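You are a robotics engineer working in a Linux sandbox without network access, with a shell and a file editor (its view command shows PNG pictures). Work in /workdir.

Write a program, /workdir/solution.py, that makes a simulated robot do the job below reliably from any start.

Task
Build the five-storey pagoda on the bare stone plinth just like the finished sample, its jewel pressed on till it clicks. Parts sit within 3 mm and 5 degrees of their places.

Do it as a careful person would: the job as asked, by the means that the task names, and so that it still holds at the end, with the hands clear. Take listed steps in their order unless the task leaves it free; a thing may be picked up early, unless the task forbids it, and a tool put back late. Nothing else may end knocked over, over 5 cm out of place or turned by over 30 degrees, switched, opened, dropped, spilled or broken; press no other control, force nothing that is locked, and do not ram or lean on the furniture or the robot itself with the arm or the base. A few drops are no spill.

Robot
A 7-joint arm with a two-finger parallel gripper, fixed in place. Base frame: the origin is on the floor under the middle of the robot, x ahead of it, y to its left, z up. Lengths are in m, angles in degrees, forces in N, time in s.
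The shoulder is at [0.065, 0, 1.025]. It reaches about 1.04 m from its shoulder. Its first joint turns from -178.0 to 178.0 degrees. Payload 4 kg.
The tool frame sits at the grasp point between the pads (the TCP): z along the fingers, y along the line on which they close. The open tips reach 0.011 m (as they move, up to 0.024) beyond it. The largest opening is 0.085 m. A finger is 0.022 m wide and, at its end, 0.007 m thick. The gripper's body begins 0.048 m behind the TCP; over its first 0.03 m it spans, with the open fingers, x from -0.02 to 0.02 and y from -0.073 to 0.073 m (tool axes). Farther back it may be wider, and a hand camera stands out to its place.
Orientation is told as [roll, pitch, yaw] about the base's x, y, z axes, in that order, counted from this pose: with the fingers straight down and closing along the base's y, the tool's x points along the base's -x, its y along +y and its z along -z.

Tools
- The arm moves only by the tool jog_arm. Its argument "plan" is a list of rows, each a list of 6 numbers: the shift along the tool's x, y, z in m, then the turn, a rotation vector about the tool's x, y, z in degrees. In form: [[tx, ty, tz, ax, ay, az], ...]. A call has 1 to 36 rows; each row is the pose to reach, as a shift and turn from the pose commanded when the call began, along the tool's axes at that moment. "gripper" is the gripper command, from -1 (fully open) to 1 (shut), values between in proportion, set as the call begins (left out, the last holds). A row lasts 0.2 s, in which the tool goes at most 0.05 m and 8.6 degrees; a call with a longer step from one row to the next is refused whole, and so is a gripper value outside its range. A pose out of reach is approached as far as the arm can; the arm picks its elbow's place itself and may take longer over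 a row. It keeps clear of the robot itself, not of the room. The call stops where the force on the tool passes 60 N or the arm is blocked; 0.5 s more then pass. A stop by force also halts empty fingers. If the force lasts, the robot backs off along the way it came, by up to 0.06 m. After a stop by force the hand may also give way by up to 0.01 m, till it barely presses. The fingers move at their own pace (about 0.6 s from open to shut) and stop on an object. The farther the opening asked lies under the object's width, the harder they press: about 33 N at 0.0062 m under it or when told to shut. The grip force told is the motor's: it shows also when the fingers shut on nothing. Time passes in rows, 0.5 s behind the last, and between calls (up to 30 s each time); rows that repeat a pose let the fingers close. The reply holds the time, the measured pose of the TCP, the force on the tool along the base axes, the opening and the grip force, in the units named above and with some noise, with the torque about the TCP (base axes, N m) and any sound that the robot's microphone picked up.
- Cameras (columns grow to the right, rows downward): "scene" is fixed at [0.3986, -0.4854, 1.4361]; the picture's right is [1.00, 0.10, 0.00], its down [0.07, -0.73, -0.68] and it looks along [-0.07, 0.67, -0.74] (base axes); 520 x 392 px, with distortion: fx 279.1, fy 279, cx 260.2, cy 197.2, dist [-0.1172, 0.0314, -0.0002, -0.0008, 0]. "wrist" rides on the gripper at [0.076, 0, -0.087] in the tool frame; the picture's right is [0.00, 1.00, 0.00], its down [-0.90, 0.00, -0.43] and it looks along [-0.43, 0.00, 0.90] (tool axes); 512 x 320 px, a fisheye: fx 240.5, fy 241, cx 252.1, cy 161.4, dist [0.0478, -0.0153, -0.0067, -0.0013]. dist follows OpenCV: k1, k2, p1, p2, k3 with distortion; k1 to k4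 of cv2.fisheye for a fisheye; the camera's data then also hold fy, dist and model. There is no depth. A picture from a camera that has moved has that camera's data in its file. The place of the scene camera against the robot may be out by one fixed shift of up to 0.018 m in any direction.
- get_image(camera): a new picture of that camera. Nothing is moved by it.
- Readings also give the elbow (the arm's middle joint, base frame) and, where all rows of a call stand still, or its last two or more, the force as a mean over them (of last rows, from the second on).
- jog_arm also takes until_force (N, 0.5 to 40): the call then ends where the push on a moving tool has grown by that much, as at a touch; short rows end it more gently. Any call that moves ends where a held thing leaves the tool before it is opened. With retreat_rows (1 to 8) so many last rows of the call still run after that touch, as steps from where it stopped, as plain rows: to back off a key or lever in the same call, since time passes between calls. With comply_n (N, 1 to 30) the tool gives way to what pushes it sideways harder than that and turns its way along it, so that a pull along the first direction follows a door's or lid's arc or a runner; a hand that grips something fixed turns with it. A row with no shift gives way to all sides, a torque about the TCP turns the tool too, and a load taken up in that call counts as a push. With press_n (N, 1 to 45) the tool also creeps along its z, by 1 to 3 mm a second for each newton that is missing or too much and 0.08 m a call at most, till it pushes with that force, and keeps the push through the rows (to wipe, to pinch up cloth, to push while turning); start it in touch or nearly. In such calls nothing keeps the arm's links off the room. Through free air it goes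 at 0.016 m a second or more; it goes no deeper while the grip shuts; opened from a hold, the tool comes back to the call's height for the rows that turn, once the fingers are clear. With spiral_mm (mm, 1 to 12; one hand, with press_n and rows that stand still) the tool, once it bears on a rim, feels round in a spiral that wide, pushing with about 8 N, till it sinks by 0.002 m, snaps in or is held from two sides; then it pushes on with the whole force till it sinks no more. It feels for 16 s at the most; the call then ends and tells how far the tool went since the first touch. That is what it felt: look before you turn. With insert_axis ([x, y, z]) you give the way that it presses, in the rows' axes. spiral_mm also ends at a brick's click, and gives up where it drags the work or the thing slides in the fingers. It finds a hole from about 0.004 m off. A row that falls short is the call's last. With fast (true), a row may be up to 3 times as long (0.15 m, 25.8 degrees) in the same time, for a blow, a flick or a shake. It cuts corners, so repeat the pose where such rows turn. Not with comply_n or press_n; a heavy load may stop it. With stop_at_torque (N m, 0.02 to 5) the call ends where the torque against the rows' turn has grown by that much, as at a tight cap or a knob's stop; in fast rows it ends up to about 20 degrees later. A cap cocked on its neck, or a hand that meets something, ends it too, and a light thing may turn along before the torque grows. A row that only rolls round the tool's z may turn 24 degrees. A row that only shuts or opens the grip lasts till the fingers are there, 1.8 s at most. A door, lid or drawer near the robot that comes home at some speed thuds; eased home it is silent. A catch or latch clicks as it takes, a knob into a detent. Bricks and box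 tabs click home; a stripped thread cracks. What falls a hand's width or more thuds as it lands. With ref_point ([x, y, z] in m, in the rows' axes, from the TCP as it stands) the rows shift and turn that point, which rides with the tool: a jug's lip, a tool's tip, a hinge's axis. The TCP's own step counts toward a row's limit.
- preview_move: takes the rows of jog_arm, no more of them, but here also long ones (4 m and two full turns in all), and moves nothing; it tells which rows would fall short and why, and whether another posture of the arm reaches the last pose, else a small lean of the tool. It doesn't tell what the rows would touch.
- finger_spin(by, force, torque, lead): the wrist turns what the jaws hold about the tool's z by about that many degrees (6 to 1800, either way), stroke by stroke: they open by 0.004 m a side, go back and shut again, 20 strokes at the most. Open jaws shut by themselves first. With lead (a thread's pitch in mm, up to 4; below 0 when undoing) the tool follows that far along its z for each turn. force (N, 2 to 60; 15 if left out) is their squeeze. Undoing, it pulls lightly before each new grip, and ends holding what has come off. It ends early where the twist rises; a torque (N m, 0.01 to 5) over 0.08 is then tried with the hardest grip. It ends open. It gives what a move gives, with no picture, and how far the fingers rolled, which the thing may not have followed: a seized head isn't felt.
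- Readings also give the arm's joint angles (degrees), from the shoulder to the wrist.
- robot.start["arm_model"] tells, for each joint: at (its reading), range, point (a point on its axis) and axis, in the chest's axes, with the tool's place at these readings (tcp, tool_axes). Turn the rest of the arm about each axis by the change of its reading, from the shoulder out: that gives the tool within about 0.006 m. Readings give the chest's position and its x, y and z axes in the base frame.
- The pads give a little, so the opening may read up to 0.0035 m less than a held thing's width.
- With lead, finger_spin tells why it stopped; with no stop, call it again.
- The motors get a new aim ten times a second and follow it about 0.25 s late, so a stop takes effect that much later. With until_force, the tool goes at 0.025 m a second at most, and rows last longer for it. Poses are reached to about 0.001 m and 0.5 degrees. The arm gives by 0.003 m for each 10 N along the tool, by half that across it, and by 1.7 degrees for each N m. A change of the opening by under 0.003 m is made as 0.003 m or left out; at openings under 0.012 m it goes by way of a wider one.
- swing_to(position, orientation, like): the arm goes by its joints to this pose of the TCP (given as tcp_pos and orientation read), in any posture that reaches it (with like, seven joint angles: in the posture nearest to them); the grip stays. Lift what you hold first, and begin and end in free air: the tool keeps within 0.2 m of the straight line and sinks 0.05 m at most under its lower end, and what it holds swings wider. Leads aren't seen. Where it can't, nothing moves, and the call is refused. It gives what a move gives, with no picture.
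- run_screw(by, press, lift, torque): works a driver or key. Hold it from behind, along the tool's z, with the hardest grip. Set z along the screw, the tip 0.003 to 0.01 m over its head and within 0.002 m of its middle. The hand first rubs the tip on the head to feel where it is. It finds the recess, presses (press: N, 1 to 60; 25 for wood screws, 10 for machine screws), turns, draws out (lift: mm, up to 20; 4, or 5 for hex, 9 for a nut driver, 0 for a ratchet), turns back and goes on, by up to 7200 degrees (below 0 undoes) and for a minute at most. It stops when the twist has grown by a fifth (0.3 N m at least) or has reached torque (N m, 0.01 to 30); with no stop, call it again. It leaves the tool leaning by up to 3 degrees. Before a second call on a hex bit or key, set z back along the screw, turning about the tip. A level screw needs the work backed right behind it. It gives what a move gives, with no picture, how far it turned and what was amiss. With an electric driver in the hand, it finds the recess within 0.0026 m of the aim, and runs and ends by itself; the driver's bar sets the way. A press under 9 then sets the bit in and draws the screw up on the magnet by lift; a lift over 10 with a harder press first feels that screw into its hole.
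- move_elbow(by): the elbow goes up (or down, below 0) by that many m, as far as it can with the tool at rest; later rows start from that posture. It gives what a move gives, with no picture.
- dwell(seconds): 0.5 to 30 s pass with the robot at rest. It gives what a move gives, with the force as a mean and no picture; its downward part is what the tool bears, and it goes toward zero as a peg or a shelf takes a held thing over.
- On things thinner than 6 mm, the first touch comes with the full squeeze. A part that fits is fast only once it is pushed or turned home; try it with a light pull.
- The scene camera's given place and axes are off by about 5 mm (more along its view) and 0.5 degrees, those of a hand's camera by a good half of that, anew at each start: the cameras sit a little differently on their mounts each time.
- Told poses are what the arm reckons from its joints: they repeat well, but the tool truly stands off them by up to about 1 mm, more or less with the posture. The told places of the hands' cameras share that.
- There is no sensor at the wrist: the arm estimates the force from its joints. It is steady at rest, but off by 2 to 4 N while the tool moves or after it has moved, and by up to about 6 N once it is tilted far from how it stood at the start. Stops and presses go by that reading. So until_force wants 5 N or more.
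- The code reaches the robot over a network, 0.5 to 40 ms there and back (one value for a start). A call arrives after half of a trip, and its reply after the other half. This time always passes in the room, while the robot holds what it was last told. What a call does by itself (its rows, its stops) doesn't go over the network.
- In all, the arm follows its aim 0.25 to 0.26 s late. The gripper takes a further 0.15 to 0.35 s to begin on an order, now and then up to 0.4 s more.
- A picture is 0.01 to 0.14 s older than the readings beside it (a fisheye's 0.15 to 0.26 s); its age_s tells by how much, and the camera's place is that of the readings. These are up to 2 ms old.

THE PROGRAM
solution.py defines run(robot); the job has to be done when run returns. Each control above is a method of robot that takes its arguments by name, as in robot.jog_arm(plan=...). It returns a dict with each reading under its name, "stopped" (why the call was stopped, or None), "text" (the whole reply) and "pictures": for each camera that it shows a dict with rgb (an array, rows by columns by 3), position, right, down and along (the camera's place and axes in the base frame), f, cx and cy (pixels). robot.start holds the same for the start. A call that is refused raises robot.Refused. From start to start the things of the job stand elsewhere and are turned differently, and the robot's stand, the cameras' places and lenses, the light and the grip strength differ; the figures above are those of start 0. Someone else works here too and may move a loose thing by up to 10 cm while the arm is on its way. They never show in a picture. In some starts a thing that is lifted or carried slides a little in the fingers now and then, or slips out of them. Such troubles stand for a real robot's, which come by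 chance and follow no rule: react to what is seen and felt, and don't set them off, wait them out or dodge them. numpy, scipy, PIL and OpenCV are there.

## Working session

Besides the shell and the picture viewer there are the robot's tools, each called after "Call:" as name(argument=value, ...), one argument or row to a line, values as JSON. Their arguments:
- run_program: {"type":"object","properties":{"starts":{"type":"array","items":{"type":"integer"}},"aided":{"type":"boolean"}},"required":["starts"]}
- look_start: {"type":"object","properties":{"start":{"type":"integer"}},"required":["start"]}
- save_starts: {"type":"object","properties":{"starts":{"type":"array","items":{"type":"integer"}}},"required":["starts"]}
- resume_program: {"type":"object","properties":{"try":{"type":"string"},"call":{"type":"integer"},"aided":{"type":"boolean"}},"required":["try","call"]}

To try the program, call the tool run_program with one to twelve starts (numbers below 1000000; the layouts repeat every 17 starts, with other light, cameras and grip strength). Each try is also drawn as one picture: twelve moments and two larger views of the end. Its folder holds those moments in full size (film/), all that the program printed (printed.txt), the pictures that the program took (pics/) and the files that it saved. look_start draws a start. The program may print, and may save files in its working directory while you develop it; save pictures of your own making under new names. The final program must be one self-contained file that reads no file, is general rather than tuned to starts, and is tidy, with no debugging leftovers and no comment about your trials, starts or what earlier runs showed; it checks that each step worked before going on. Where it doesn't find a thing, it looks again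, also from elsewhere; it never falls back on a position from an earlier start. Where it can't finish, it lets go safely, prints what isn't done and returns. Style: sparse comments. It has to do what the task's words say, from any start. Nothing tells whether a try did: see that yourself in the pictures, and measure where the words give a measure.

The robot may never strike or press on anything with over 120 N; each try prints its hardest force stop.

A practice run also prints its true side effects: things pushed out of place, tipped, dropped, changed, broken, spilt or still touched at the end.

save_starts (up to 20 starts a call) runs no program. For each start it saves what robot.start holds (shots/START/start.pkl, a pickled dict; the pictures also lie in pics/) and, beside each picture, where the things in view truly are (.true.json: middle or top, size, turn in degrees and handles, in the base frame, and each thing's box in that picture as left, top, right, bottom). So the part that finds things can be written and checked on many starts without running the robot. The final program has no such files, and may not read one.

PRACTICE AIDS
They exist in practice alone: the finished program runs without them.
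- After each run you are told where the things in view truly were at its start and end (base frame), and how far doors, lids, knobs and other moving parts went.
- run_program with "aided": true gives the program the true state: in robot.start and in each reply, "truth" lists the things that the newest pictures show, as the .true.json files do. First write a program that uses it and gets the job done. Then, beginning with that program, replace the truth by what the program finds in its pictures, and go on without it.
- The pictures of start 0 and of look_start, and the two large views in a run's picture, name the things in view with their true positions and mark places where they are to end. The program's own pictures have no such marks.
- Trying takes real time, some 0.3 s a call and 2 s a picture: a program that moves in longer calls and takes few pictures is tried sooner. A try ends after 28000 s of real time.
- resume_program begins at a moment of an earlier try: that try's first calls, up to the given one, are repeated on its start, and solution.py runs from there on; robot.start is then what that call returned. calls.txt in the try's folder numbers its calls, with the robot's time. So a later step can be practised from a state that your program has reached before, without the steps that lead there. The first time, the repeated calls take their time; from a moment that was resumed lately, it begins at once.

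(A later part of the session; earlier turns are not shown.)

View /workdir/pics/m0.png

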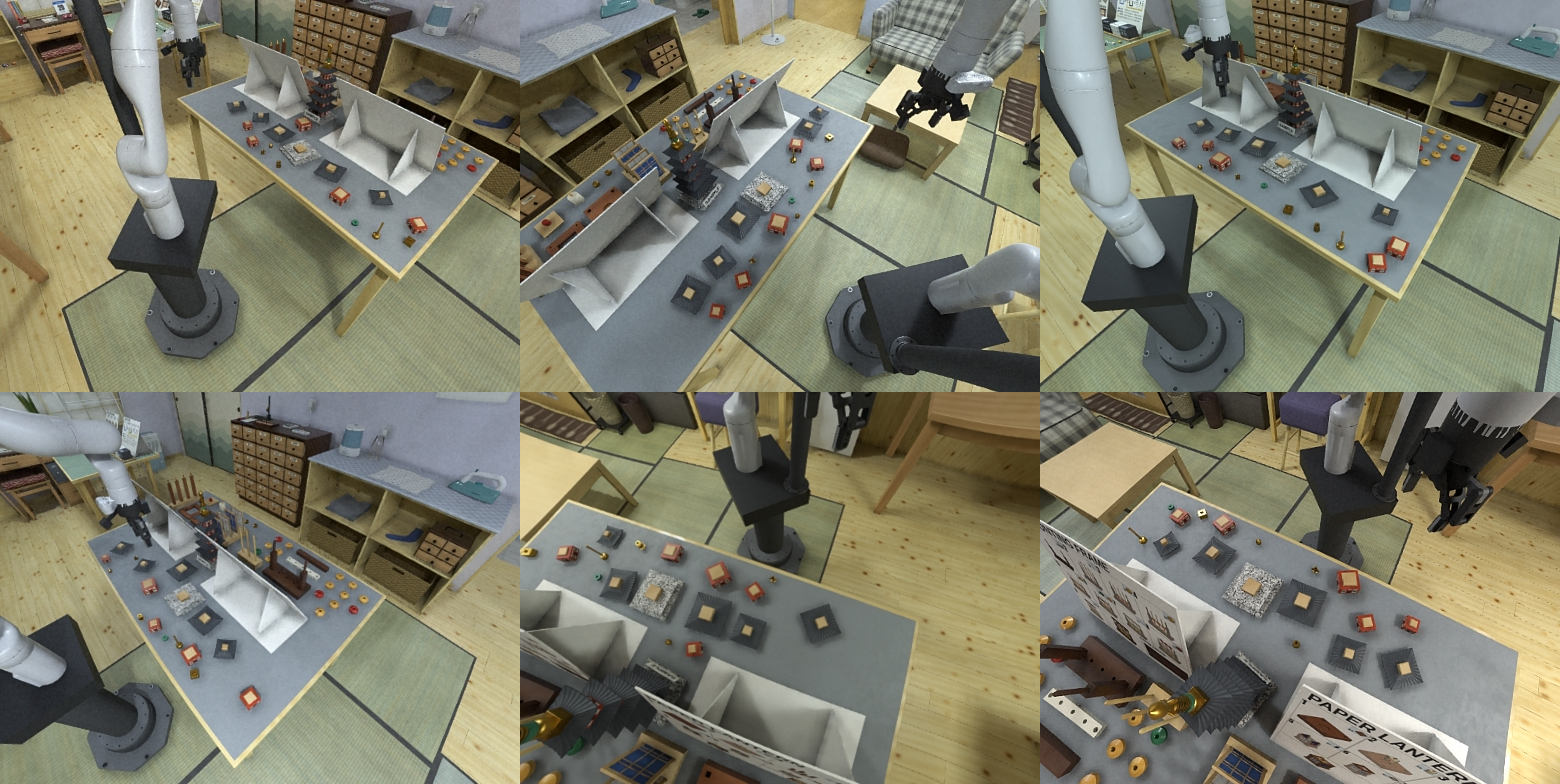

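View /workdir/pics/m1.png

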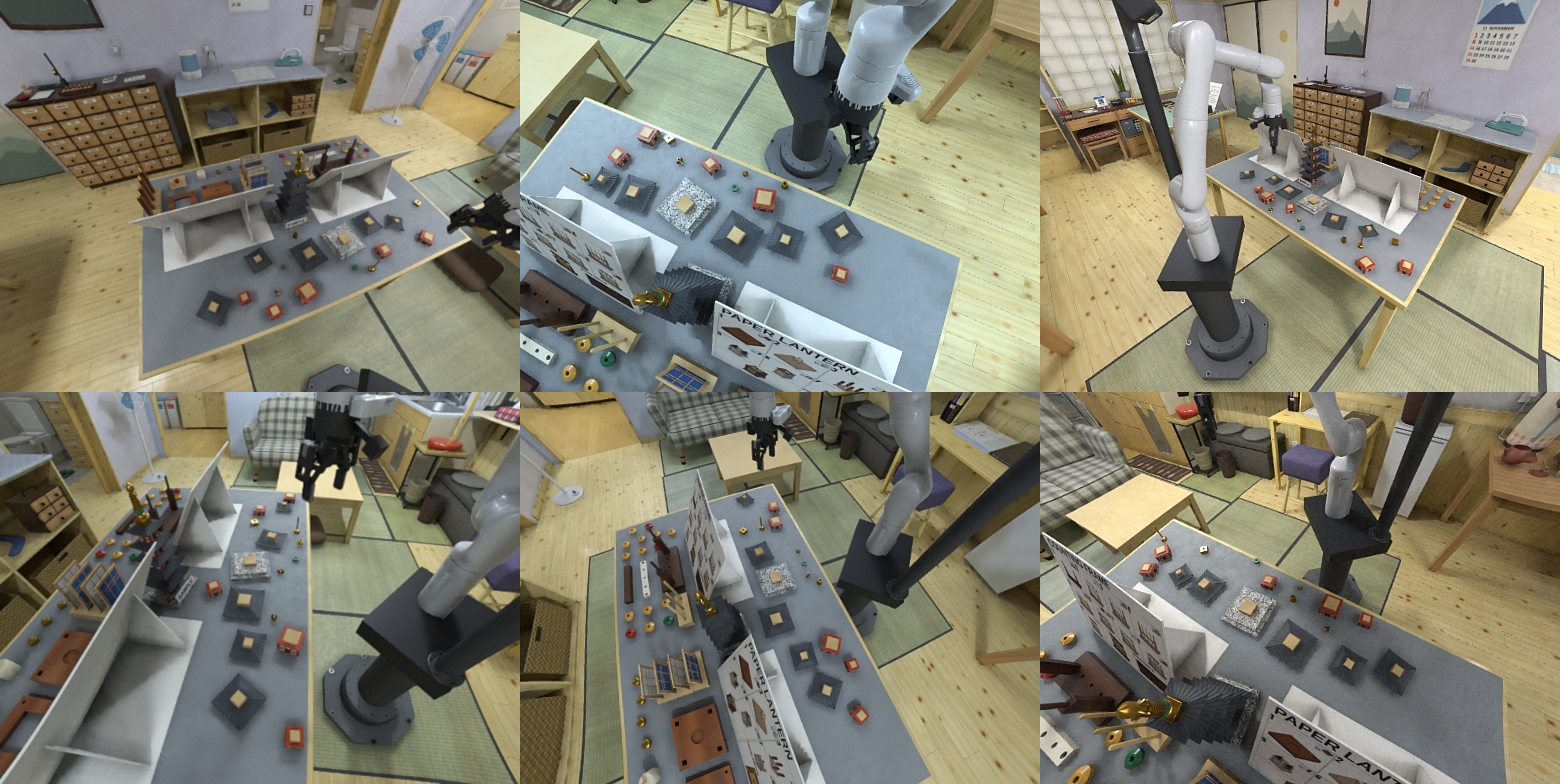

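View /workdir/pics/m2.png

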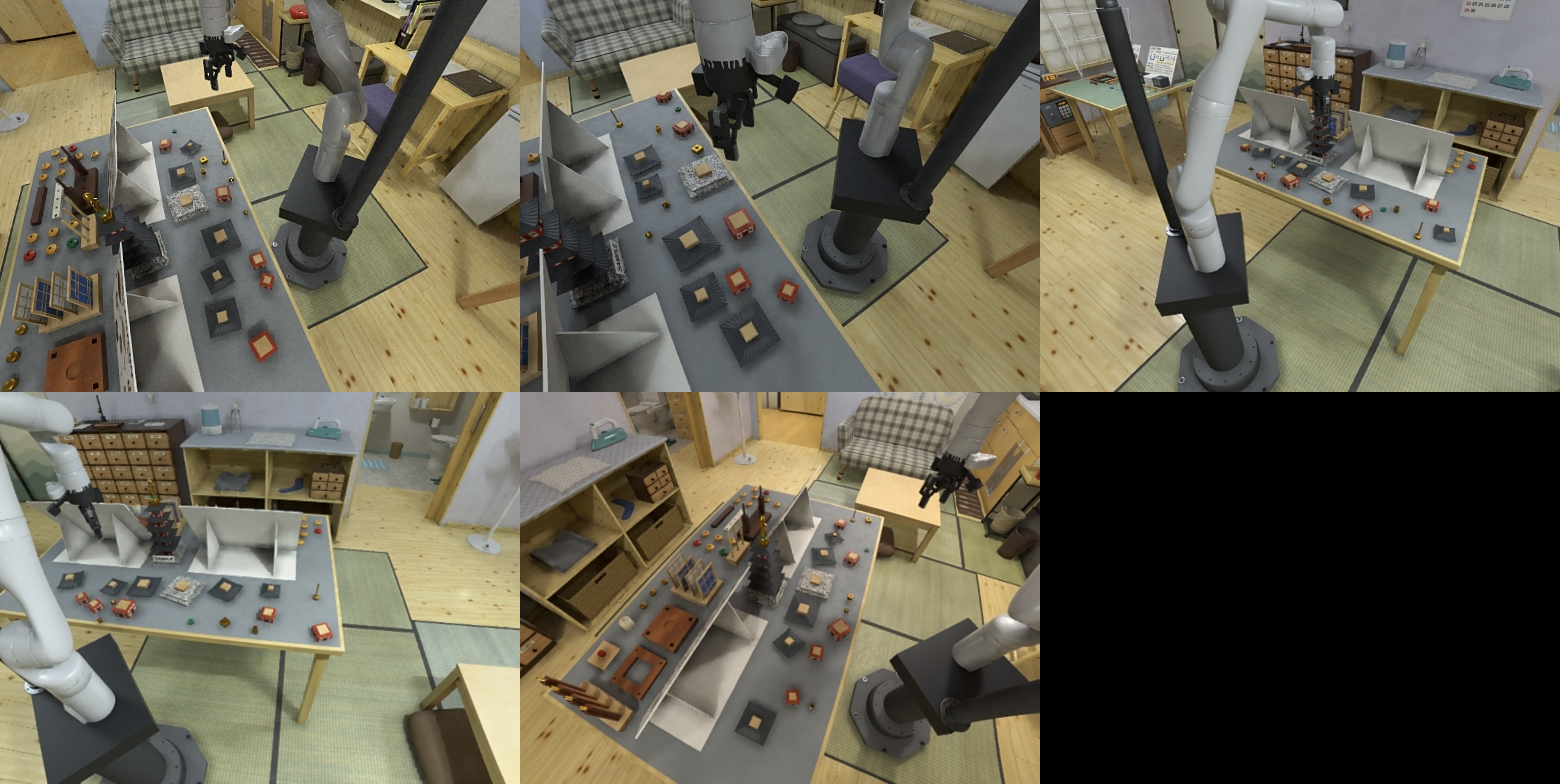

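```bash
mkdir -p /workdir/dev; cd /workdir; cat > dev/base0.py <<'E'
import numpy as np, cv2, pickle
from scipy.spatial.transform import Rotation as Rot
R0=np.diag([-1.,1,-1])
def Rz(a): return Rot.from_euler('z',a,degrees=True).as_matrix()
def ori(o): return Rot.from_euler('xyz',o,degrees=True).as_matrix()@R0
def tool(yaw,pitch=0): return Rz(yaw)@Rot.from_euler('y',pitch,degrees=True).as_matrix()@R0
class Arm:
    def __init__(s,robot):
        s.r=robot; s.last=robot.start; s.sync(); s.n=0; s.log=[]
    def sync(s):
        s.p=np.array(s.last['tcp_pos']); s.R=ori(s.last['orientation'])
    def go(s,p,R=None,step=0.04,astep=8,hold=0,**kw):
        p=np.array(p,float); R=s.R if R is None else R
        while True:
            d=s.R.T@(p-s.p); rv=Rot.from_matrix(s.R.T@R).as_rotvec(degrees=True)
            n=max(1,int(np.ceil(max(np.linalg.norm(d)/step,np.linalg.norm(rv)/astep))))
            m=min(n,36-hold)
            rows=[list(map(float,np.r_[d,rv]*(i+1)/n)) for i in range(m)]
            rows+= [rows[-1]]*hold
            s.last=s.r.jog_arm(plan=rows,**kw)
            if s.last['stopped']:
                print('STOP',s.last['stopped']); s.sync(); return s.last
            s.p=s.p+s.R@np.array(rows[-1][:3]); s.R=s.R@Rot.from_rotvec(rows[-1][3:],degrees=True).as_matrix()
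            if m==n: return s.last
    def pic(s,tag='',cam='wrist'):
        r=s.r.get_image(camera=cam)
        s.log.append((tag,r)); return r
    def save(s): pickle.dump(s.log,open('log.pkl','wb'))
CAM=np.array([0.076,0,-0.087]); ALONG=np.array([-0.43,0,0.903])
def view(a,target,dist,yaw,pitch):
    R=tool(yaw,pitch)
    return np.array(target)-R@ALONG*dist-R@CAM,R
E
cat > dev/ex1.py <<'E'
def run(robot):
    a=Arm(robot)
    T={t['name']:t for t in robot.start['truth']}
    print(robot.start.keys())
    pl=np.array(T['pagoda plinth']['centre'])
    yaw=42
    a.go([0.35,0.3,1.05],tool(yaw),hold=2)
    print(a.last['text'], a.last.keys(), a.last['pictures'].keys())
    r=a.pic('over'); print(r['text'],r.keys()); print(r.get('truth'))
    out=np.array([np.cos(np.radians(yaw)),np.sin(np.radians(yaw)),0])
    sm=pl+out*0.21
    for z,d in((1.0,0.22),(0.88,0.25)):
        p,R=view(a,[sm[0],sm[1],z],d,yaw,-45)
        a.go(p,R,hold=2); a.pic('sample'); print(a.last['tcp_pos'],a.last['orientation'])
    a.go([0.35,0.3,0.95],tool(yaw),hold=0)
    for n in ['flame ornament','nine-ring sleeve','pagoda plinth','largest storey','largest roof','small storey','large storey','smallest roof','lotus collar','spire mast','square spire foot']:
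        c=np.array(T[n]['centre'])
        top=T[n]['foot_top_z'][1]
        p=np.array([c[0],c[1],top+0.022])
        a.go([a.p[0],a.p[1],0.87]); a.go([p[0],p[1],0.87],tool(yaw))
        a.go(p,hold=2); a.pic(n)
    a.save()
E
cat dev/base0.py dev/ex1.py > solution.py
```

```text
(no output)
```

Call:
run_program(
  starts=[0],
  aided=true,
)

```text
start 0: the program ran to its end; ended at 60 s after 51 calls; force stops 0; side effects: none; picture: runs/003_start0/film.png
truly, at the start (base frame, m): pagoda plinth middle [0.459, 0.412, 0.746], turned -58.0 degrees; largest storey middle [0.474, 0.602, 0.749], turned -63.0 degrees; largest roof middle [0.371, 0.534, 0.744], turned -44.0 degrees; large storey middle [0.594, 0.181, 0.745], turned 46.0 degrees; large roof middle [0.573, 0.311, 0.744], turned -30.0 degrees; medium storey middle [0.834, 0.079, 0.745], turned 104.0 degrees; medium roof middle [0.153, 0.74, 0.744], turned -70.0 degrees; small storey middle [0.264, 0.457, 0.745], turned 116.0 degrees; small roof middle [0.281, 0.649, 0.744], turned -176.0 degrees; smallest storey middle [0.229, 0.57, 0.745], turned -155.0 degrees; smallest roof middle [0.739, 0.192, 0.744], turned -87.0 degrees; square spire foot middle [0.795, 0.017, 0.741], turned 135.0 degrees; spire mast middle [0.696, 0.033, 0.766], turned 162.0 degrees; lotus collar middle [0.635, 0.077, 0.735], turned 115.0 degrees; nine-ring sleeve middle [0.379, 0.325, 0.742], turned -24.0 degrees; flame ornament middle [0.314, 0.398, 0.738], turned 43.0 degrees
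truly, at the end (base frame, m): pagoda plinth middle [0.459, 0.412, 0.746], turned -58.0 degrees; largest storey middle [0.474, 0.602, 0.749], turned -63.0 degrees; largest roof middle [0.371, 0.534, 0.744], turned -44.0 degrees; large storey middle [0.594, 0.181, 0.745], turned 46.0 degrees; large roof middle [0.573, 0.311, 0.744], turned -30.0 degrees; medium storey middle [0.834, 0.079, 0.745], turned 104.0 degrees; medium roof middle [0.153, 0.74, 0.744], turned -70.0 degrees; small storey middle [0.264, 0.457, 0.745], turned 116.0 degrees; small roof middle [0.281, 0.649, 0.744], turned -176.0 degrees; smallest storey middle [0.229, 0.57, 0.745], turned -155.0 degrees; smallest roof middle [0.739, 0.192, 0.744], turned -87.0 degrees; square spire foot middle [0.795, 0.017, 0.741], turned 135.0 degrees; spire mast middle [0.696, 0.033, 0.766], turned 162.0 degrees; lotus collar middle [0.635, 0.077, 0.735], turned 115.0 degrees; nine-ring sleeve middle [0.379, 0.325, 0.742], turned -24.0 degrees; counting frame leaflet middle [0.757, 0.432, 0.863], turned 135.0 degrees
est axes', 'truth', 'pictures']) dict_keys([])
taken dict_keys(['stopped', 'text', 'taken', 'truth', 'pictures'])
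[{'name': 'pagoda plinth', 'centre': [0.459, 0.412, 0.746], 'size': [0.124, 0.124, 0.032], 'yaw': -58.0, 'tilt': 0, 'foot_top_z': [0.73, 0.762]}, {'name': 'largest storey', 'centre': [0.474, 0.602, 0.749], 'size': [0.055, 0.055, 0.038], 'yaw': -63.0, 'tilt': 0, 'foot_top_z': [0.73, 0.768]}, {'name': 'largest roof', 'centre': [0.371, 0.534, 0.744], 'size': [0.104, 0.104, 0.029], 'yaw': -44.0, 'tilt': 0, 'foot_top_z': [0.73, 0.759]}, {'name': 'large storey', 'centre': [0.594, 0.181, 0.745], 'size': [0.05, 0.05, 0.03], 'yaw': 46.0, 'tilt': 0, 'foot_top_z': [0.73, 0.76]}, {'name': 'large roof', 'centre': [0.573, 0.311, 0.744], 'size': [0.095, 0.095, 0.029], 'yaw': -30.0, 'tilt': 0, 'foot_top_z': [0.73, 0.759]}, {'name': 'medium storey', 'centre': [0.834, 0.079, 0.745], 'size': [0.045, 0.045, 0.03], 'yaw': 104.0, 'tilt': 0, 'foot_top_z': [0.73, 0.76]}, {'name': 'medium roof', 'centre': [0.153, 0.74, 0.744], 'size': [0.086, 0.086, 0.029], 'yaw': -70.0, 'tilt': 0, 'foot_top_z': [0.73, 0.759]}, {'name': 'small storey', 'centre': [0.264, 0.457, 0.745], 'size': [0.04, 0.04, 0.03], 'yaw': 116.0, 'tilt': 0, 'foot_top_z': [0.73, 0.76]}, {'name': 'small roof', 'centre': [0.281, 0.649, 0.744], 'size': [0.077, 0.077, 0.029], 'yaw': -176.0, 'tilt': 0, 'foot_top_z': [0.73, 0.759]}, {'name': 'smallest storey', 'centre': [0.229, 0.57, 0.745], 'size': [0.035, 0.035, 0.03], 'yaw': -155.0, 'tilt': 0, 'foot_top_z': [0.73, 0.76]}, {'name': 'smallest roof', 'centre': [0.739, 0.192, 0.744], 'size': [0.068, 0.068, 0.029], 'yaw': -87.0, 'tilt': 0, 'foot_top_z': [0.73, 0.759]}, {'name': 'square spire foot', 'centre': [0.795, 0.017, 0.741], 'size': [0.026, 0.026, 0.023], 'yaw': 135.0, 'tilt': 0, 'foot_top_z': [0.73, 0.753]}, {'name': 'spire mast', 'centre': [0.696, 0.033, 0.766], 'size': [0.024, 0.024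, 0.072], 'yaw': 162.0, 'tilt': 0, 'foot_top_z': [0.73, 0.802]}, {'name': 'lotus collar', 'centre': [0.635, 0.077, 0.735], 'size': [0.022, 0.022, 0.01], 'yaw': 115.0, 'tilt': 0, 'foot_top_z': [0.73, 0.74]}, {'name': 'nine-ring sleeve', 'centre': [0.379, 0.325, 0.742], 'size': [0.02, 0.02, 0.025], 'yaw': -24.0, 'tilt': 0, 'foot_top_z': [0.73, 0.755]}, {'name': 'flame ornament', 'centre': [0.314, 0.398, 0.738], 'size': [0.021, 0.021, 0.016], 'yaw': 43.0, 'tilt': 0, 'foot_top_z': [0.73, 0.746]}]
[0.5459, 0.4912, 1.066] [0.0, -45.1, 41.9]
[0.5261, 0.4715, 0.9559] [0.1, -45.1, 41.8]
```

```bash
cd /workdir; ls -R runs/003_start0 | head -60; head -c 1200 runs/003_start0/printed.txt; cat runs/003_start0/calls.txt | head -20
```

```text
runs/003_start0:
calls.txt
film
film.png
log.pkl
pics
printed.txt
solution.py

runs/003_start0/film:
00_0s.png
01_5s.png
02_11s.png
03_16s.png
04_22s.png
05_27s.png
06_33s.png
07_40s.png
08_46s.png
09_52s.png
10_57s.png
11_60s.png

runs/003_start0/pics:
000_scene.json
000_scene.png
000_wrist.json
000_wrist.png
002_wrist.json
002_wrist.png
005_wrist.json
005_wrist.png
007_wrist.json
007_wrist.png
013_wrist.json
013_wrist.png
018_wrist.json
018_wrist.png
023_wrist.json
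023_wrist.png
028_wrist.json
028_wrist.png
032_wrist.json
032_wrist.png
037_wrist.json
037_wrist.png
042_wrist.json
042_wrist.png
047_wrist.json
047_wrist.png
052_wrist.json
052_wrist.png
056_wrist.json
056_wrist.png
061_wrist.json
061_wrist.png
dict_keys(['stopped', 'text', 't', 'tcp_pos', 'orientation', 'contact_force', 'wrist_torque', 'opening', 'gripper_force', 'joint angles', 'elbow', 'chest position', 'chest axes', 'truth', 'pictures', 'arm_model'])
t: 2.8
tcp_pos: [0.3501, 0.3001, 1.0503]
orientation: [0.0, -0.1, 42.0]
contact_force: [-0.9, 0.9, -1.5]
mean force: [-1.02, 0.56, -1.56]
wrist_torque: [-0.27, -0.18, -0.05]
opening: 0.0852
gripper_force: 0.1
joint angles: [43.1, 15.3, -3.5, 87.7, 0.9, 76.8, 175.3]
elbow: [0.1449, 0.0721, 1.4311]
joints allow a turn about the tool's z of: [360.0, 0.0]
chest position: [-0.0001, -0.0001, 1.0248]
chest axes: [[1.0, 0.0, 0.0], [0.0, 1.0, 0.0], [0.0, 0.0, 1.0]] dict_keys(['stopped', 'text', 't', 'tcp_pos', 'orientation', 'contact_force', 'mean force', 'wrist_torque', 'opening', 'gripper_force', 'joint angles', 'elbow', "joints allow a turn about the tool's z of", 'chest position', 'chest axes', 'truth', 'pictures']) dict_keys([])
taken dict_keys(['stopped', 'text', 'taken', 'truth', 'pictures'])
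[{'name': 'pagoda plinth', 'centre': [0.459, 0.412, 0.746], 'size': [0.124, 0.124, 0.032], 'yaw': -58.0, 'tilt': 0, 'foot_top_z': [0.73, 0.762]}, {'name': 'largest storey', 'centre': [1 2.8 s jog_arm
2 2.8 s get_image
3 5.2 s jog_arm
4 5.2 s get_image
5 6.7 s jog_arm
6 6.7 s get_image
7 8.7 s jog_arm
8 9.6 s jog_arm
9 10.7 s jog_arm
10 12.2 s jog_arm
11 12.3 s get_image
12 14.2 s jog_arm
13 16.0 s jog_arm
14 18.3 s jog_arm
15 18.3 s get_image
16 19.6 s jog_arm
17 20.9 s jog_arm
18 22.4 s jog_arm
19 22.4 s get_image
20 23.6 s jog_arm
```

View /workdir/runs/003_start0/film.png

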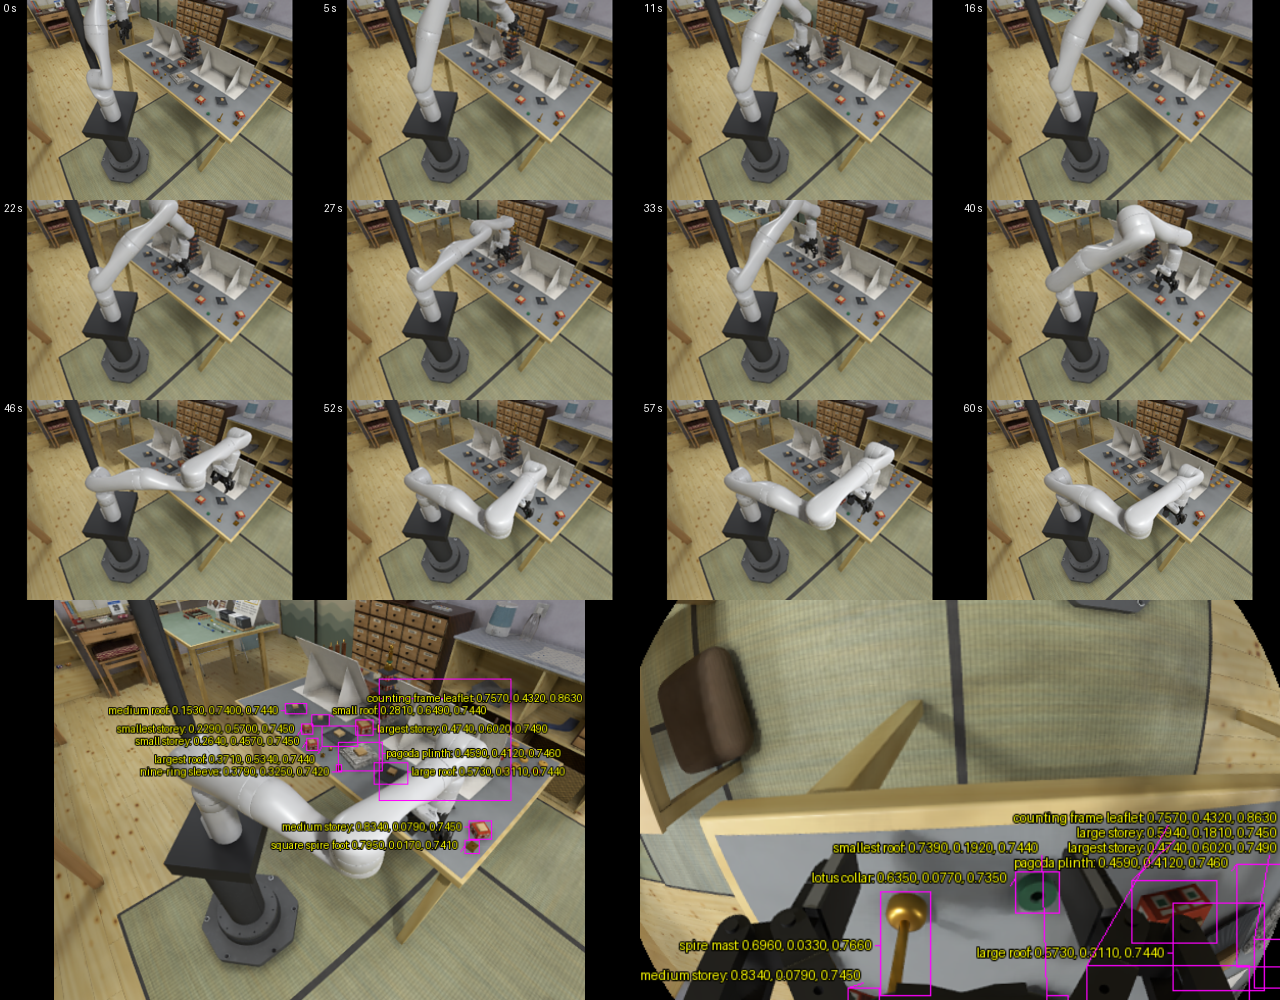

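```bash
cd /workdir; cat > dev/mont.py <<'E'
import sys,cv2,numpy as np
def mont(ims,out,cols=3,scale=1):
    ims=[cv2.resize(i,None,fx=scale,fy=scale,interpolation=cv2.INTER_CUBIC) if scale!=1 else i for i in ims]
    h=max(i.shape[0] for i in ims); w=max(i.shape[1] for i in ims)
    ims=[np.pad(i,((0,h-i.shape[0]),(0,w-i.shape[1]),(0,0))) for i in ims]
    while len(ims)%cols: ims.append(np.zeros_like(ims[0]))
    cv2.imwrite(out,np.vstack([np.hstack(ims[k:k+cols]) for k in range(0,len(ims),cols)]))
if __name__=='__main__':
    out,cols,scale=sys.argv[1],int(sys.argv[2]),float(sys.argv[3])
    mont([cv2.imread(f) for f in sys.argv[4:]],out,cols,scale)
E
P=runs/003_start0/pics; python3 dev/mont.py pics/a.png 2 1.6 $P/002_wrist.png $P/005_wrist.png $P/007_wrist.png $P/013_wrist.png;  python3 dev/mont.py pics/b.png 3 1.2 $P/018_wrist.png $P/02[38]_wrist.png $P/0[3456]*_wrist.png
```

```text
(no output)
```

View /workdir/pics/a.png

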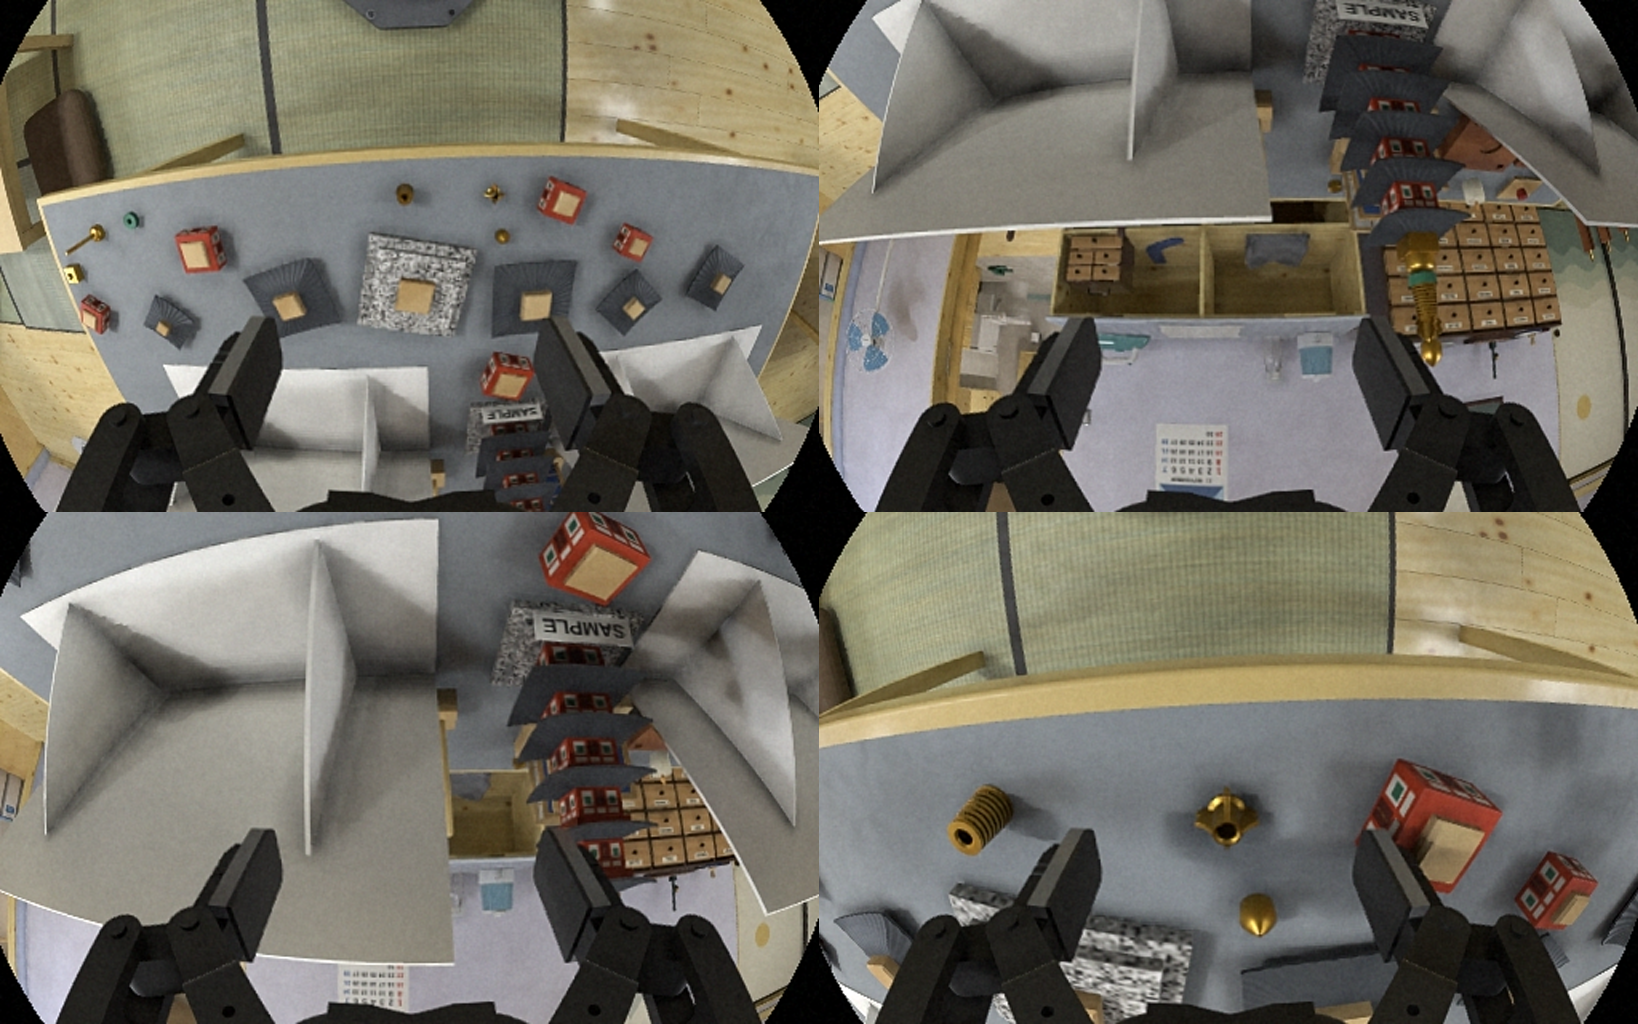

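View /workdir/pics/b.png

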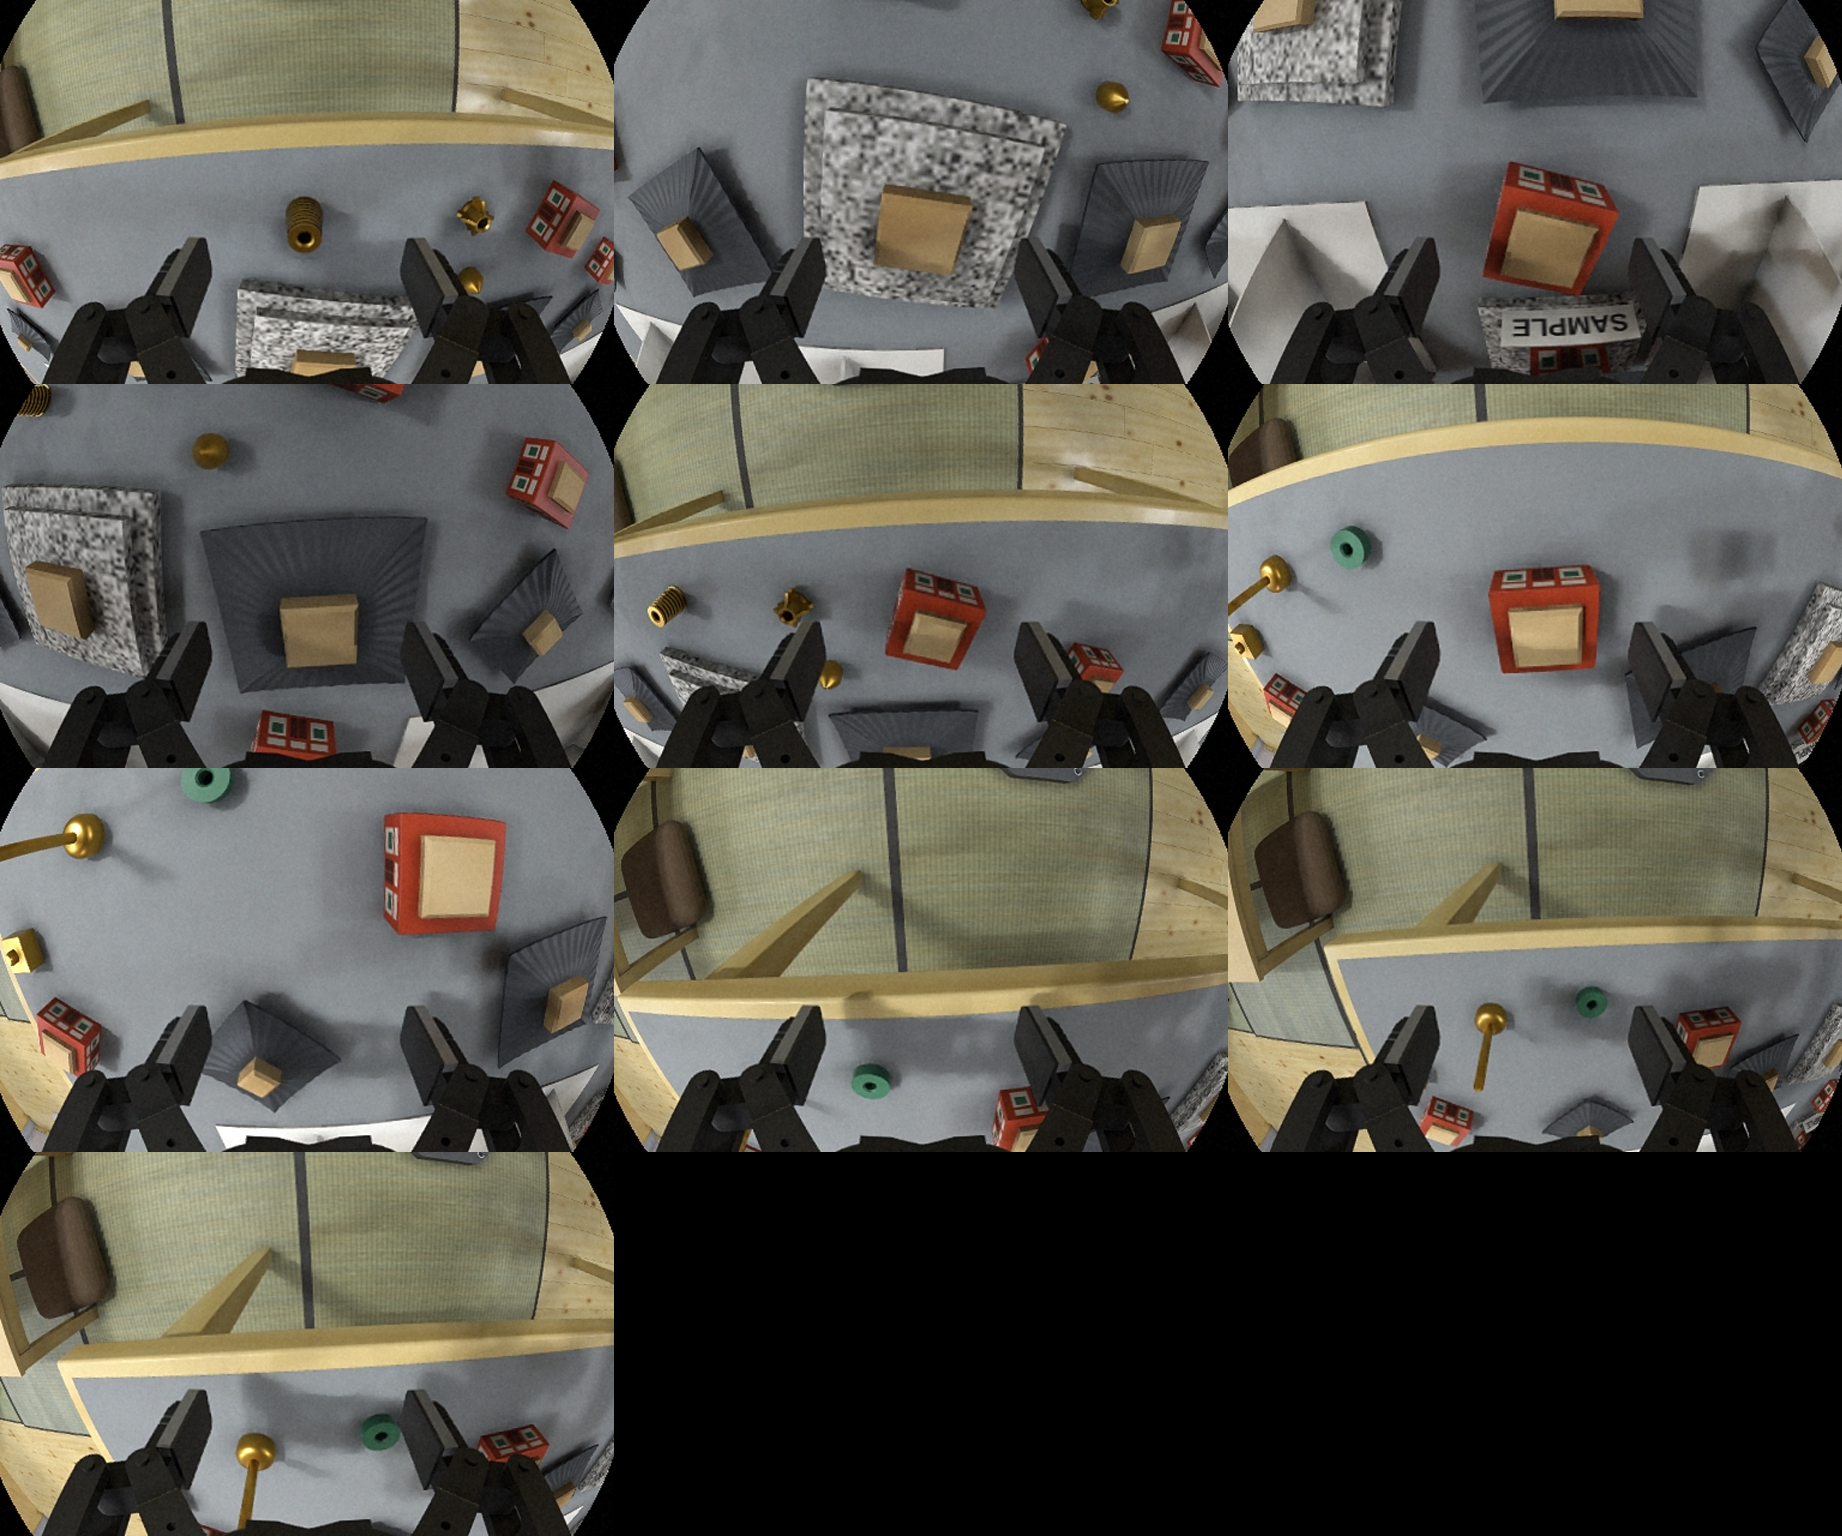

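```bash
cd /workdir; cat > dev/base0.py <<'E'
import numpy as np, cv2, pickle
from scipy.spatial.transform import Rotation as Rot
R0=np.diag([-1.,1,-1])
def Rz(a): return Rot.from_euler('z',a,degrees=True).as_matrix()
def ori(o): return Rot.from_euler('xyz',o,degrees=True).as_matrix()@R0
def tool(yaw,pitch=0): return Rz(yaw)@Rot.from_euler('y',pitch,degrees=True).as_matrix()@R0
def azim(p): return np.degrees(np.arctan2(p[1],p[0]-0.065))
class Arm:
    def __init__(s,robot):
        s.r=robot; s.last=robot.start; s.log=[]; s.pitch=0
        s.yaw=s.last['orientation'][2]
        j7=s.last['joint angles'][6]
        s.yaw+=360*round((azim(s.p)-180+j7-s.yaw)/360)
    @property
    def p(s): return np.array(s.last['tcp_pos'])
    @property
    def R(s): return ori(s.last['orientation'])
    def go(s,p,yaw=None,pitch=None,step=0.04,astep=8,hold=0,**kw):
        p=np.array(p,float); yaw=s.yaw if yaw is None else yaw; pitch=s.pitch if pitch is None else pitch
        p0,y0,t0=s.p,s.yaw,s.pitch
        n=max(1,int(np.ceil(max(np.linalg.norm(p-p0)/step,np.hypot(yaw-y0,pitch-t0)/astep))))
        W=[(p0+(p-p0)*i/n,tool(y0+(yaw-y0)*i/n,t0+(pitch-t0)*i/n)) for i in range(1,n+1)]
        W+=[W[-1]]*hold
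        while W:
            m=20 if abs(yaw-y0)>160 else 36
            w,W=W[:m],W[m:]
            P,R=s.p,s.R
            rows=[list(map(float,np.r_[R.T@(q-P),Rot.from_matrix(R.T@Q).as_rotvec(degrees=True)])) for q,Q in w]
            s.last=s.r.jog_arm(plan=rows,**kw)
            if s.last['stopped']:
                print('STOP',s.last['stopped']); break
        s.yaw,s.pitch=yaw,pitch
        e=np.linalg.norm(s.p-p)
        if e>0.002: print('short',p,s.p,s.last['joint angles'])
        return s.last
    def pic(s,tag='',cam='wrist'):
        r=s.r.get_image(camera=cam)
        s.log.append((tag,r,{k:v for k,v in s.last.items() if k not in('pictures',)})); return r
    def save(s): pickle.dump(s.log,open('log.pkl','wb'))
CAM=np.array([0.076,0,-0.087]); ALONG=np.array([-0.43,0,0.903])
def view(target,dist,yaw,pitch):
    R=tool(yaw,pitch)
    return np.array(target)-R@ALONG*dist-R@CAM
E
cat > dev/ex2.py <<'E'
def run(robot):
    a=Arm(robot)
    T={t['name']:t for t in robot.start['truth']}
    T['jewel']=dict(centre=[0.352,0.438,0.74],foot_top_z=[0.73,0.75])
    a.go([0.3,0.3,1.0],-138,0,hold=2); a.pic('over')
    print(a.last['joint angles'])
    for n in ['jewel','flame ornament','nine-ring sleeve','small storey','smallest storey','medium roof','small roof','largest roof','largest storey','pagoda plinth','large roof','large storey','smallest roof','lotus collar','spire mast','square spire foot','medium storey']:
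        c=np.array(T[n]['centre'])
        top=T[n]['foot_top_z'][1]
        p=np.array([c[0],c[1],top+0.02])
        az=azim(p)
        js=(-140,-90,90,140) if ('roof' in n or n in('largest storey',)) else (-140,-50,50,140)
        if a.yaw>az-180: js=js[::-1]
        a.go([a.p[0],a.p[1],0.86]); a.go([p[0],p[1],0.86],az-180+js[0])
        for j in js:
            a.go([p[0],p[1],a.p[2]],az-180+j)
            a.go(p,hold=2); a.pic(n)
            a.go(p+[0,0,0.04])
    a.go([a.p[0],a.p[1],0.95]); a.go([0.4,0.4,1.0],-135)
    sm=np.array([0.555,0.68,0])
    for z in (1.04,0.98,0.9):
        p=np.array([sm[0]-0.06,sm[1]-0.08,z])
        a.go(p-[0.06,0.08,0],-127,85,hold=2); a.pic('sample')
        a.go(p,-127,85,hold=2); a.pic('sample'); print(a.last['tcp_pos'],a.last['orientation'])
        a.go(p-[0.06,0.08,0])
    a.save()
E
cat > dev/tri.py <<'E'
import numpy as np,cv2,json
def load(f):
    c=json.load(open(f+'.json')); c['rgb']=cv2.imread(f+'.png')[...,::-1]; return c
def ray(c,uv):
    K=np.array([[c['f'],0,c['cx']],[0,c['fy'],c['cy']],[0,0,1]])
    x=cv2.fisheye.undistortPoints(np.array(uv,float).reshape(-1,1,2),K,np.array(c['dist'],float)).reshape(-1,2)
    d=np.c_[x,np.ones(len(x))]@np.array([c['right'],c['down'],c['along']])
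    return d/np.linalg.norm(d,axis=1)[:,None]
def onz(c,uv,z):
    d=ray(c,uv); p=np.array(c['position']); return p+d*((z-p[2])/d[:,2])[:,None]
def tri(obs):
    A=np.zeros((3,3));b=np.zeros(3)
    for c,uv in obs:
        d=ray(c,uv)[0];M=np.eye(3)-np.outer(d,d);A+=M;b+=M@c['position']
    return np.linalg.solve(A,b)
E
cd dev; python3 -c "
from tri import *
P='../runs/003_start0/pics/'
c=load(P+'013_wrist');print(onz(c,[(1258-819)/1.6,(912-512)/1.6],0.738))
a=load(P+'005_wrist');b=load(P+'007_wrist');o=load(P+'002_wrist')
print(tri([(a,[(1412-819)/1.6,195/1.6]),(b,[590/1.6,(800-512)/1.6])]))
print(tri([(a,[(1385-819)/1.6,12/1.6]),(b,[583/1.6,(628-512)/1.6]),(o,[512/1.6,413/1.6])]))
print('leaf',tri([(a,[(1270-819)/1.6,220/1.6]),(b,[453/1.6,(964-512)/1.6])]), onz(b,[437/1.6,8/1.6],.73),onz(b,[437/1.6,160/1.6],.73),onz(b,[22/1.6,104/1.6],.73))
"
```

```text
[[0.33700835 0.44029693 0.738     ]]
[0.59471706 0.84018454 0.85490615]
[0.51120022 0.66519337 0.75318124]
leaf [0.56911812 0.54360191 0.99375736] [[0.54104508 0.51637016 0.73      ]] [[0.67214129 0.65185606 0.73      ]] [[0.83641429 0.22232848 0.73      ]]
```

```bash
cd /workdir; cat > dev/ex2.py <<'E'
def run(robot):
    a=Arm(robot)
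    T={t['name']:t for t in robot.start['truth']}
    T['jewel']=dict(centre=[0.337,0.44,0.74],foot_top_z=[0.73,0.75])
    a.go([0.3,0.3,1.0],-138,0,hold=2); a.pic('over')
    print(a.last['joint angles'])
    inw=np.array([-0.707,-0.707,0])
    for n in ['jewel','flame ornament','nine-ring sleeve','small storey','smallest storey','medium roof','small roof','largest roof','largest storey','pagoda plinth','large roof','large storey','smallest roof','lotus collar','spire mast','square spire foot','medium storey']:
        c=np.array(T[n]['centre'])
        top=T[n]['foot_top_z'][1]
        p=np.array([c[0],c[1],top+0.02])
        az=azim(p)
        js=(-145,-95,95,145) if ('roof' in n or n in('largest storey','medium storey','pagoda plinth')) else (-140,-50,50,140)
        if a.yaw>az-180: js=js[::-1]
        back=np.array([p[0],p[1],0.86])+inw*(0.14 if js[1]**2>60**2 else 0)
        a.go(back,az-180+js[0])
        for k,j in enumerate(js):
            if k==2:
                a.go(back); a.go(back,az-180+j)
            a.go([p[0],p[1],0.86],az-180+j)
            a.go(p,hold=2); a.pic(n)
            a.go([p[0],p[1],0.86])
        a.go(back)
    a.go([a.p[0],a.p[1],0.95]); a.go([0.33,0.4,1.03],-125)
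    sm=np.array([0.555,0.71,0])
    for z in (1.04,0.98,0.9):
        p=np.array([sm[0]-0.06,sm[1]-0.08,z]) if z>1 else np.array([sm[0]-0.085,sm[1]-0.11,z])
        a.go(p-[0.06,0.08,0],-125,80,hold=2); a.pic('sample')
        a.go(p,-125,80,hold=2); a.pic('sample'); print(a.last['tcp_pos'],a.last['orientation'])
        a.go(p-[0.06,0.08,0])
    a.save()
E
cat dev/base0.py dev/ex2.py > solution.py
```

```text
(no output)
```

Call:
run_program(
  starts=[0],
  aided=true,
)

```text
start 0: the program crashed; ended at 133 s after 109 calls; force stops 0; side effects: none; picture: runs/004_start0/film.png
truly, at the start (base frame, m): pagoda plinth middle [0.459, 0.412, 0.746], turned -58.0 degrees; largest storey middle [0.474, 0.602, 0.749], turned -63.0 degrees; largest roof middle [0.371, 0.534, 0.744], turned -44.0 degrees; large storey middle [0.594, 0.181, 0.745], turned 46.0 degrees; large roof middle [0.573, 0.311, 0.744], turned -30.0 degrees; medium storey middle [0.834, 0.079, 0.745], turned 104.0 degrees; medium roof middle [0.153, 0.74, 0.744], turned -70.0 degrees; small storey middle [0.264, 0.457, 0.745], turned 116.0 degrees; small roof middle [0.281, 0.649, 0.744], turned -176.0 degrees; smallest storey middle [0.229, 0.57, 0.745], turned -155.0 degrees; smallest roof middle [0.739, 0.192, 0.744], turned -87.0 degrees; square spire foot middle [0.795, 0.017, 0.741], turned 135.0 degrees; spire mast middle [0.696, 0.033, 0.766], turned 162.0 degrees; lotus collar middle [0.635, 0.077, 0.735], turned 115.0 degrees; nine-ring sleeve middle [0.379, 0.325, 0.742], turned -24.0 degrees; flame ornament middle [0.314, 0.398, 0.738], turned 43.0 degrees
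truly, at the end (base frame, m): pagoda plinth middle [0.459, 0.412, 0.746], turned -58.0 degrees; largest storey middle [0.474, 0.602, 0.749], turned -63.0 degrees; largest roof middle [0.371, 0.534, 0.744], turned -44.0 degrees; large storey middle [0.594, 0.181, 0.745], turned 46.0 degrees; large roof middle [0.573, 0.311, 0.744], turned -30.0 degrees; medium storey middle [0.834, 0.079, 0.745], turned 104.0 degrees; medium roof middle [0.153, 0.74, 0.744], turned -70.0 degrees; small storey middle [0.264, 0.457, 0.745], turned 116.0 degrees; small roof middle [0.281, 0.649, 0.744], turned -176.0 degrees; smallest storey middle [0.229, 0.57, 0.745], turned -155.0 degrees; smallest roof middle [0.739, 0.192, 0.744], turned -87.0 degrees; square spire foot middle [0.795, 0.017, 0.741], turned 135.0 degrees; spire mast middle [0.696, 0.033, 0.766], turned 162.0 degrees; lotus collar middle [0.635, 0.077, 0.735], turned 115.0 degrees; nine-ring sleeve middle [0.379, 0.325, 0.742], turned -24.0 degrees; flame ornament middle [0.314, 0.398, 0.738], turned 43.0 degrees
[75.9, 14.1, 31.2, 100.8, -7.8, 67.5, -0.3]
short [0.379 0.325 0.86 ] [0.3784 0.3264 0.8614] [80.7, 41.6, 56.2, 101.8, -40.0, 58.8, -103.2]
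short [0.153 0.74  0.86 ] [0.1364 0.7211 0.8604] [83.5, 78.1, -18.0, 2.1, 17.7, 99.1, 144.0]
short [0.153 0.74  0.779] [0.1403 0.7235 0.8421] [83.1, 78.9, -18.0, 3.6, 17.6, 96.9, 144.1]
short [0.153 0.74  0.86 ] [0.1406 0.7237 0.8433] [83.0, 78.9, -18.0, 3.5, 17.6, 97.0, 144.1]
short [0.153 0.74  0.86 ] [0.1421 0.7236 0.8441] [82.9, 78.6, -17.8, 3.8, 17.5, 96.8, 140.8]
Traceback (most recent call last):
  File "solution.py", line 64, in run
    a.go(p,hold=2); a.pic(n)
    ~~~~^^^^^^^^^^
  File "solution.py", line 29, in go
    s.last=s.r.jog_arm(plan=rows,**kw)
           ~~~~~~~~~~~^^^^^^^^^^^^^^^^
Refused: row 1 steps farther than a row can; nothing moved
```

```bash
cd /workdir; ls runs/004_start0/pics/*wrist.png; python3 - <<'E'
import glob,cv2,sys
sys.path.insert(0,'dev')
from mont import mont
f=sorted(glob.glob('runs/004_start0/pics/*wrist.png'))[2:]
mont([cv2.imread(x)[120:260,180:330] for x in f[:20]],'pics/a.png',4,3)
E
```

```text
runs/004_start0/pics/000_wrist.png
runs/004_start0/pics/002_wrist.png
runs/004_start0/pics/007_wrist.png
runs/004_start0/pics/012_wrist.png
runs/004_start0/pics/019_wrist.png
runs/004_start0/pics/024_wrist.png
runs/004_start0/pics/031_wrist.png
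runs/004_start0/pics/036_wrist.png
runs/004_start0/pics/043_wrist.png
runs/004_start0/pics/048_wrist.png
runs/004_start0/pics/055_wrist.png
runs/004_start0/pics/060_wrist.png
runs/004_start0/pics/067_wrist.png
runs/004_start0/pics/072_wrist.png
runs/004_start0/pics/079_wrist.png
runs/004_start0/pics/084_wrist.png
runs/004_start0/pics/091_wrist.png
runs/004_start0/pics/096_wrist.png
runs/004_start0/pics/103_wrist.png
runs/004_start0/pics/108_wrist.png
runs/004_start0/pics/115_wrist.png
runs/004_start0/pics/120_wrist.png
runs/004_start0/pics/127_wrist.png
```

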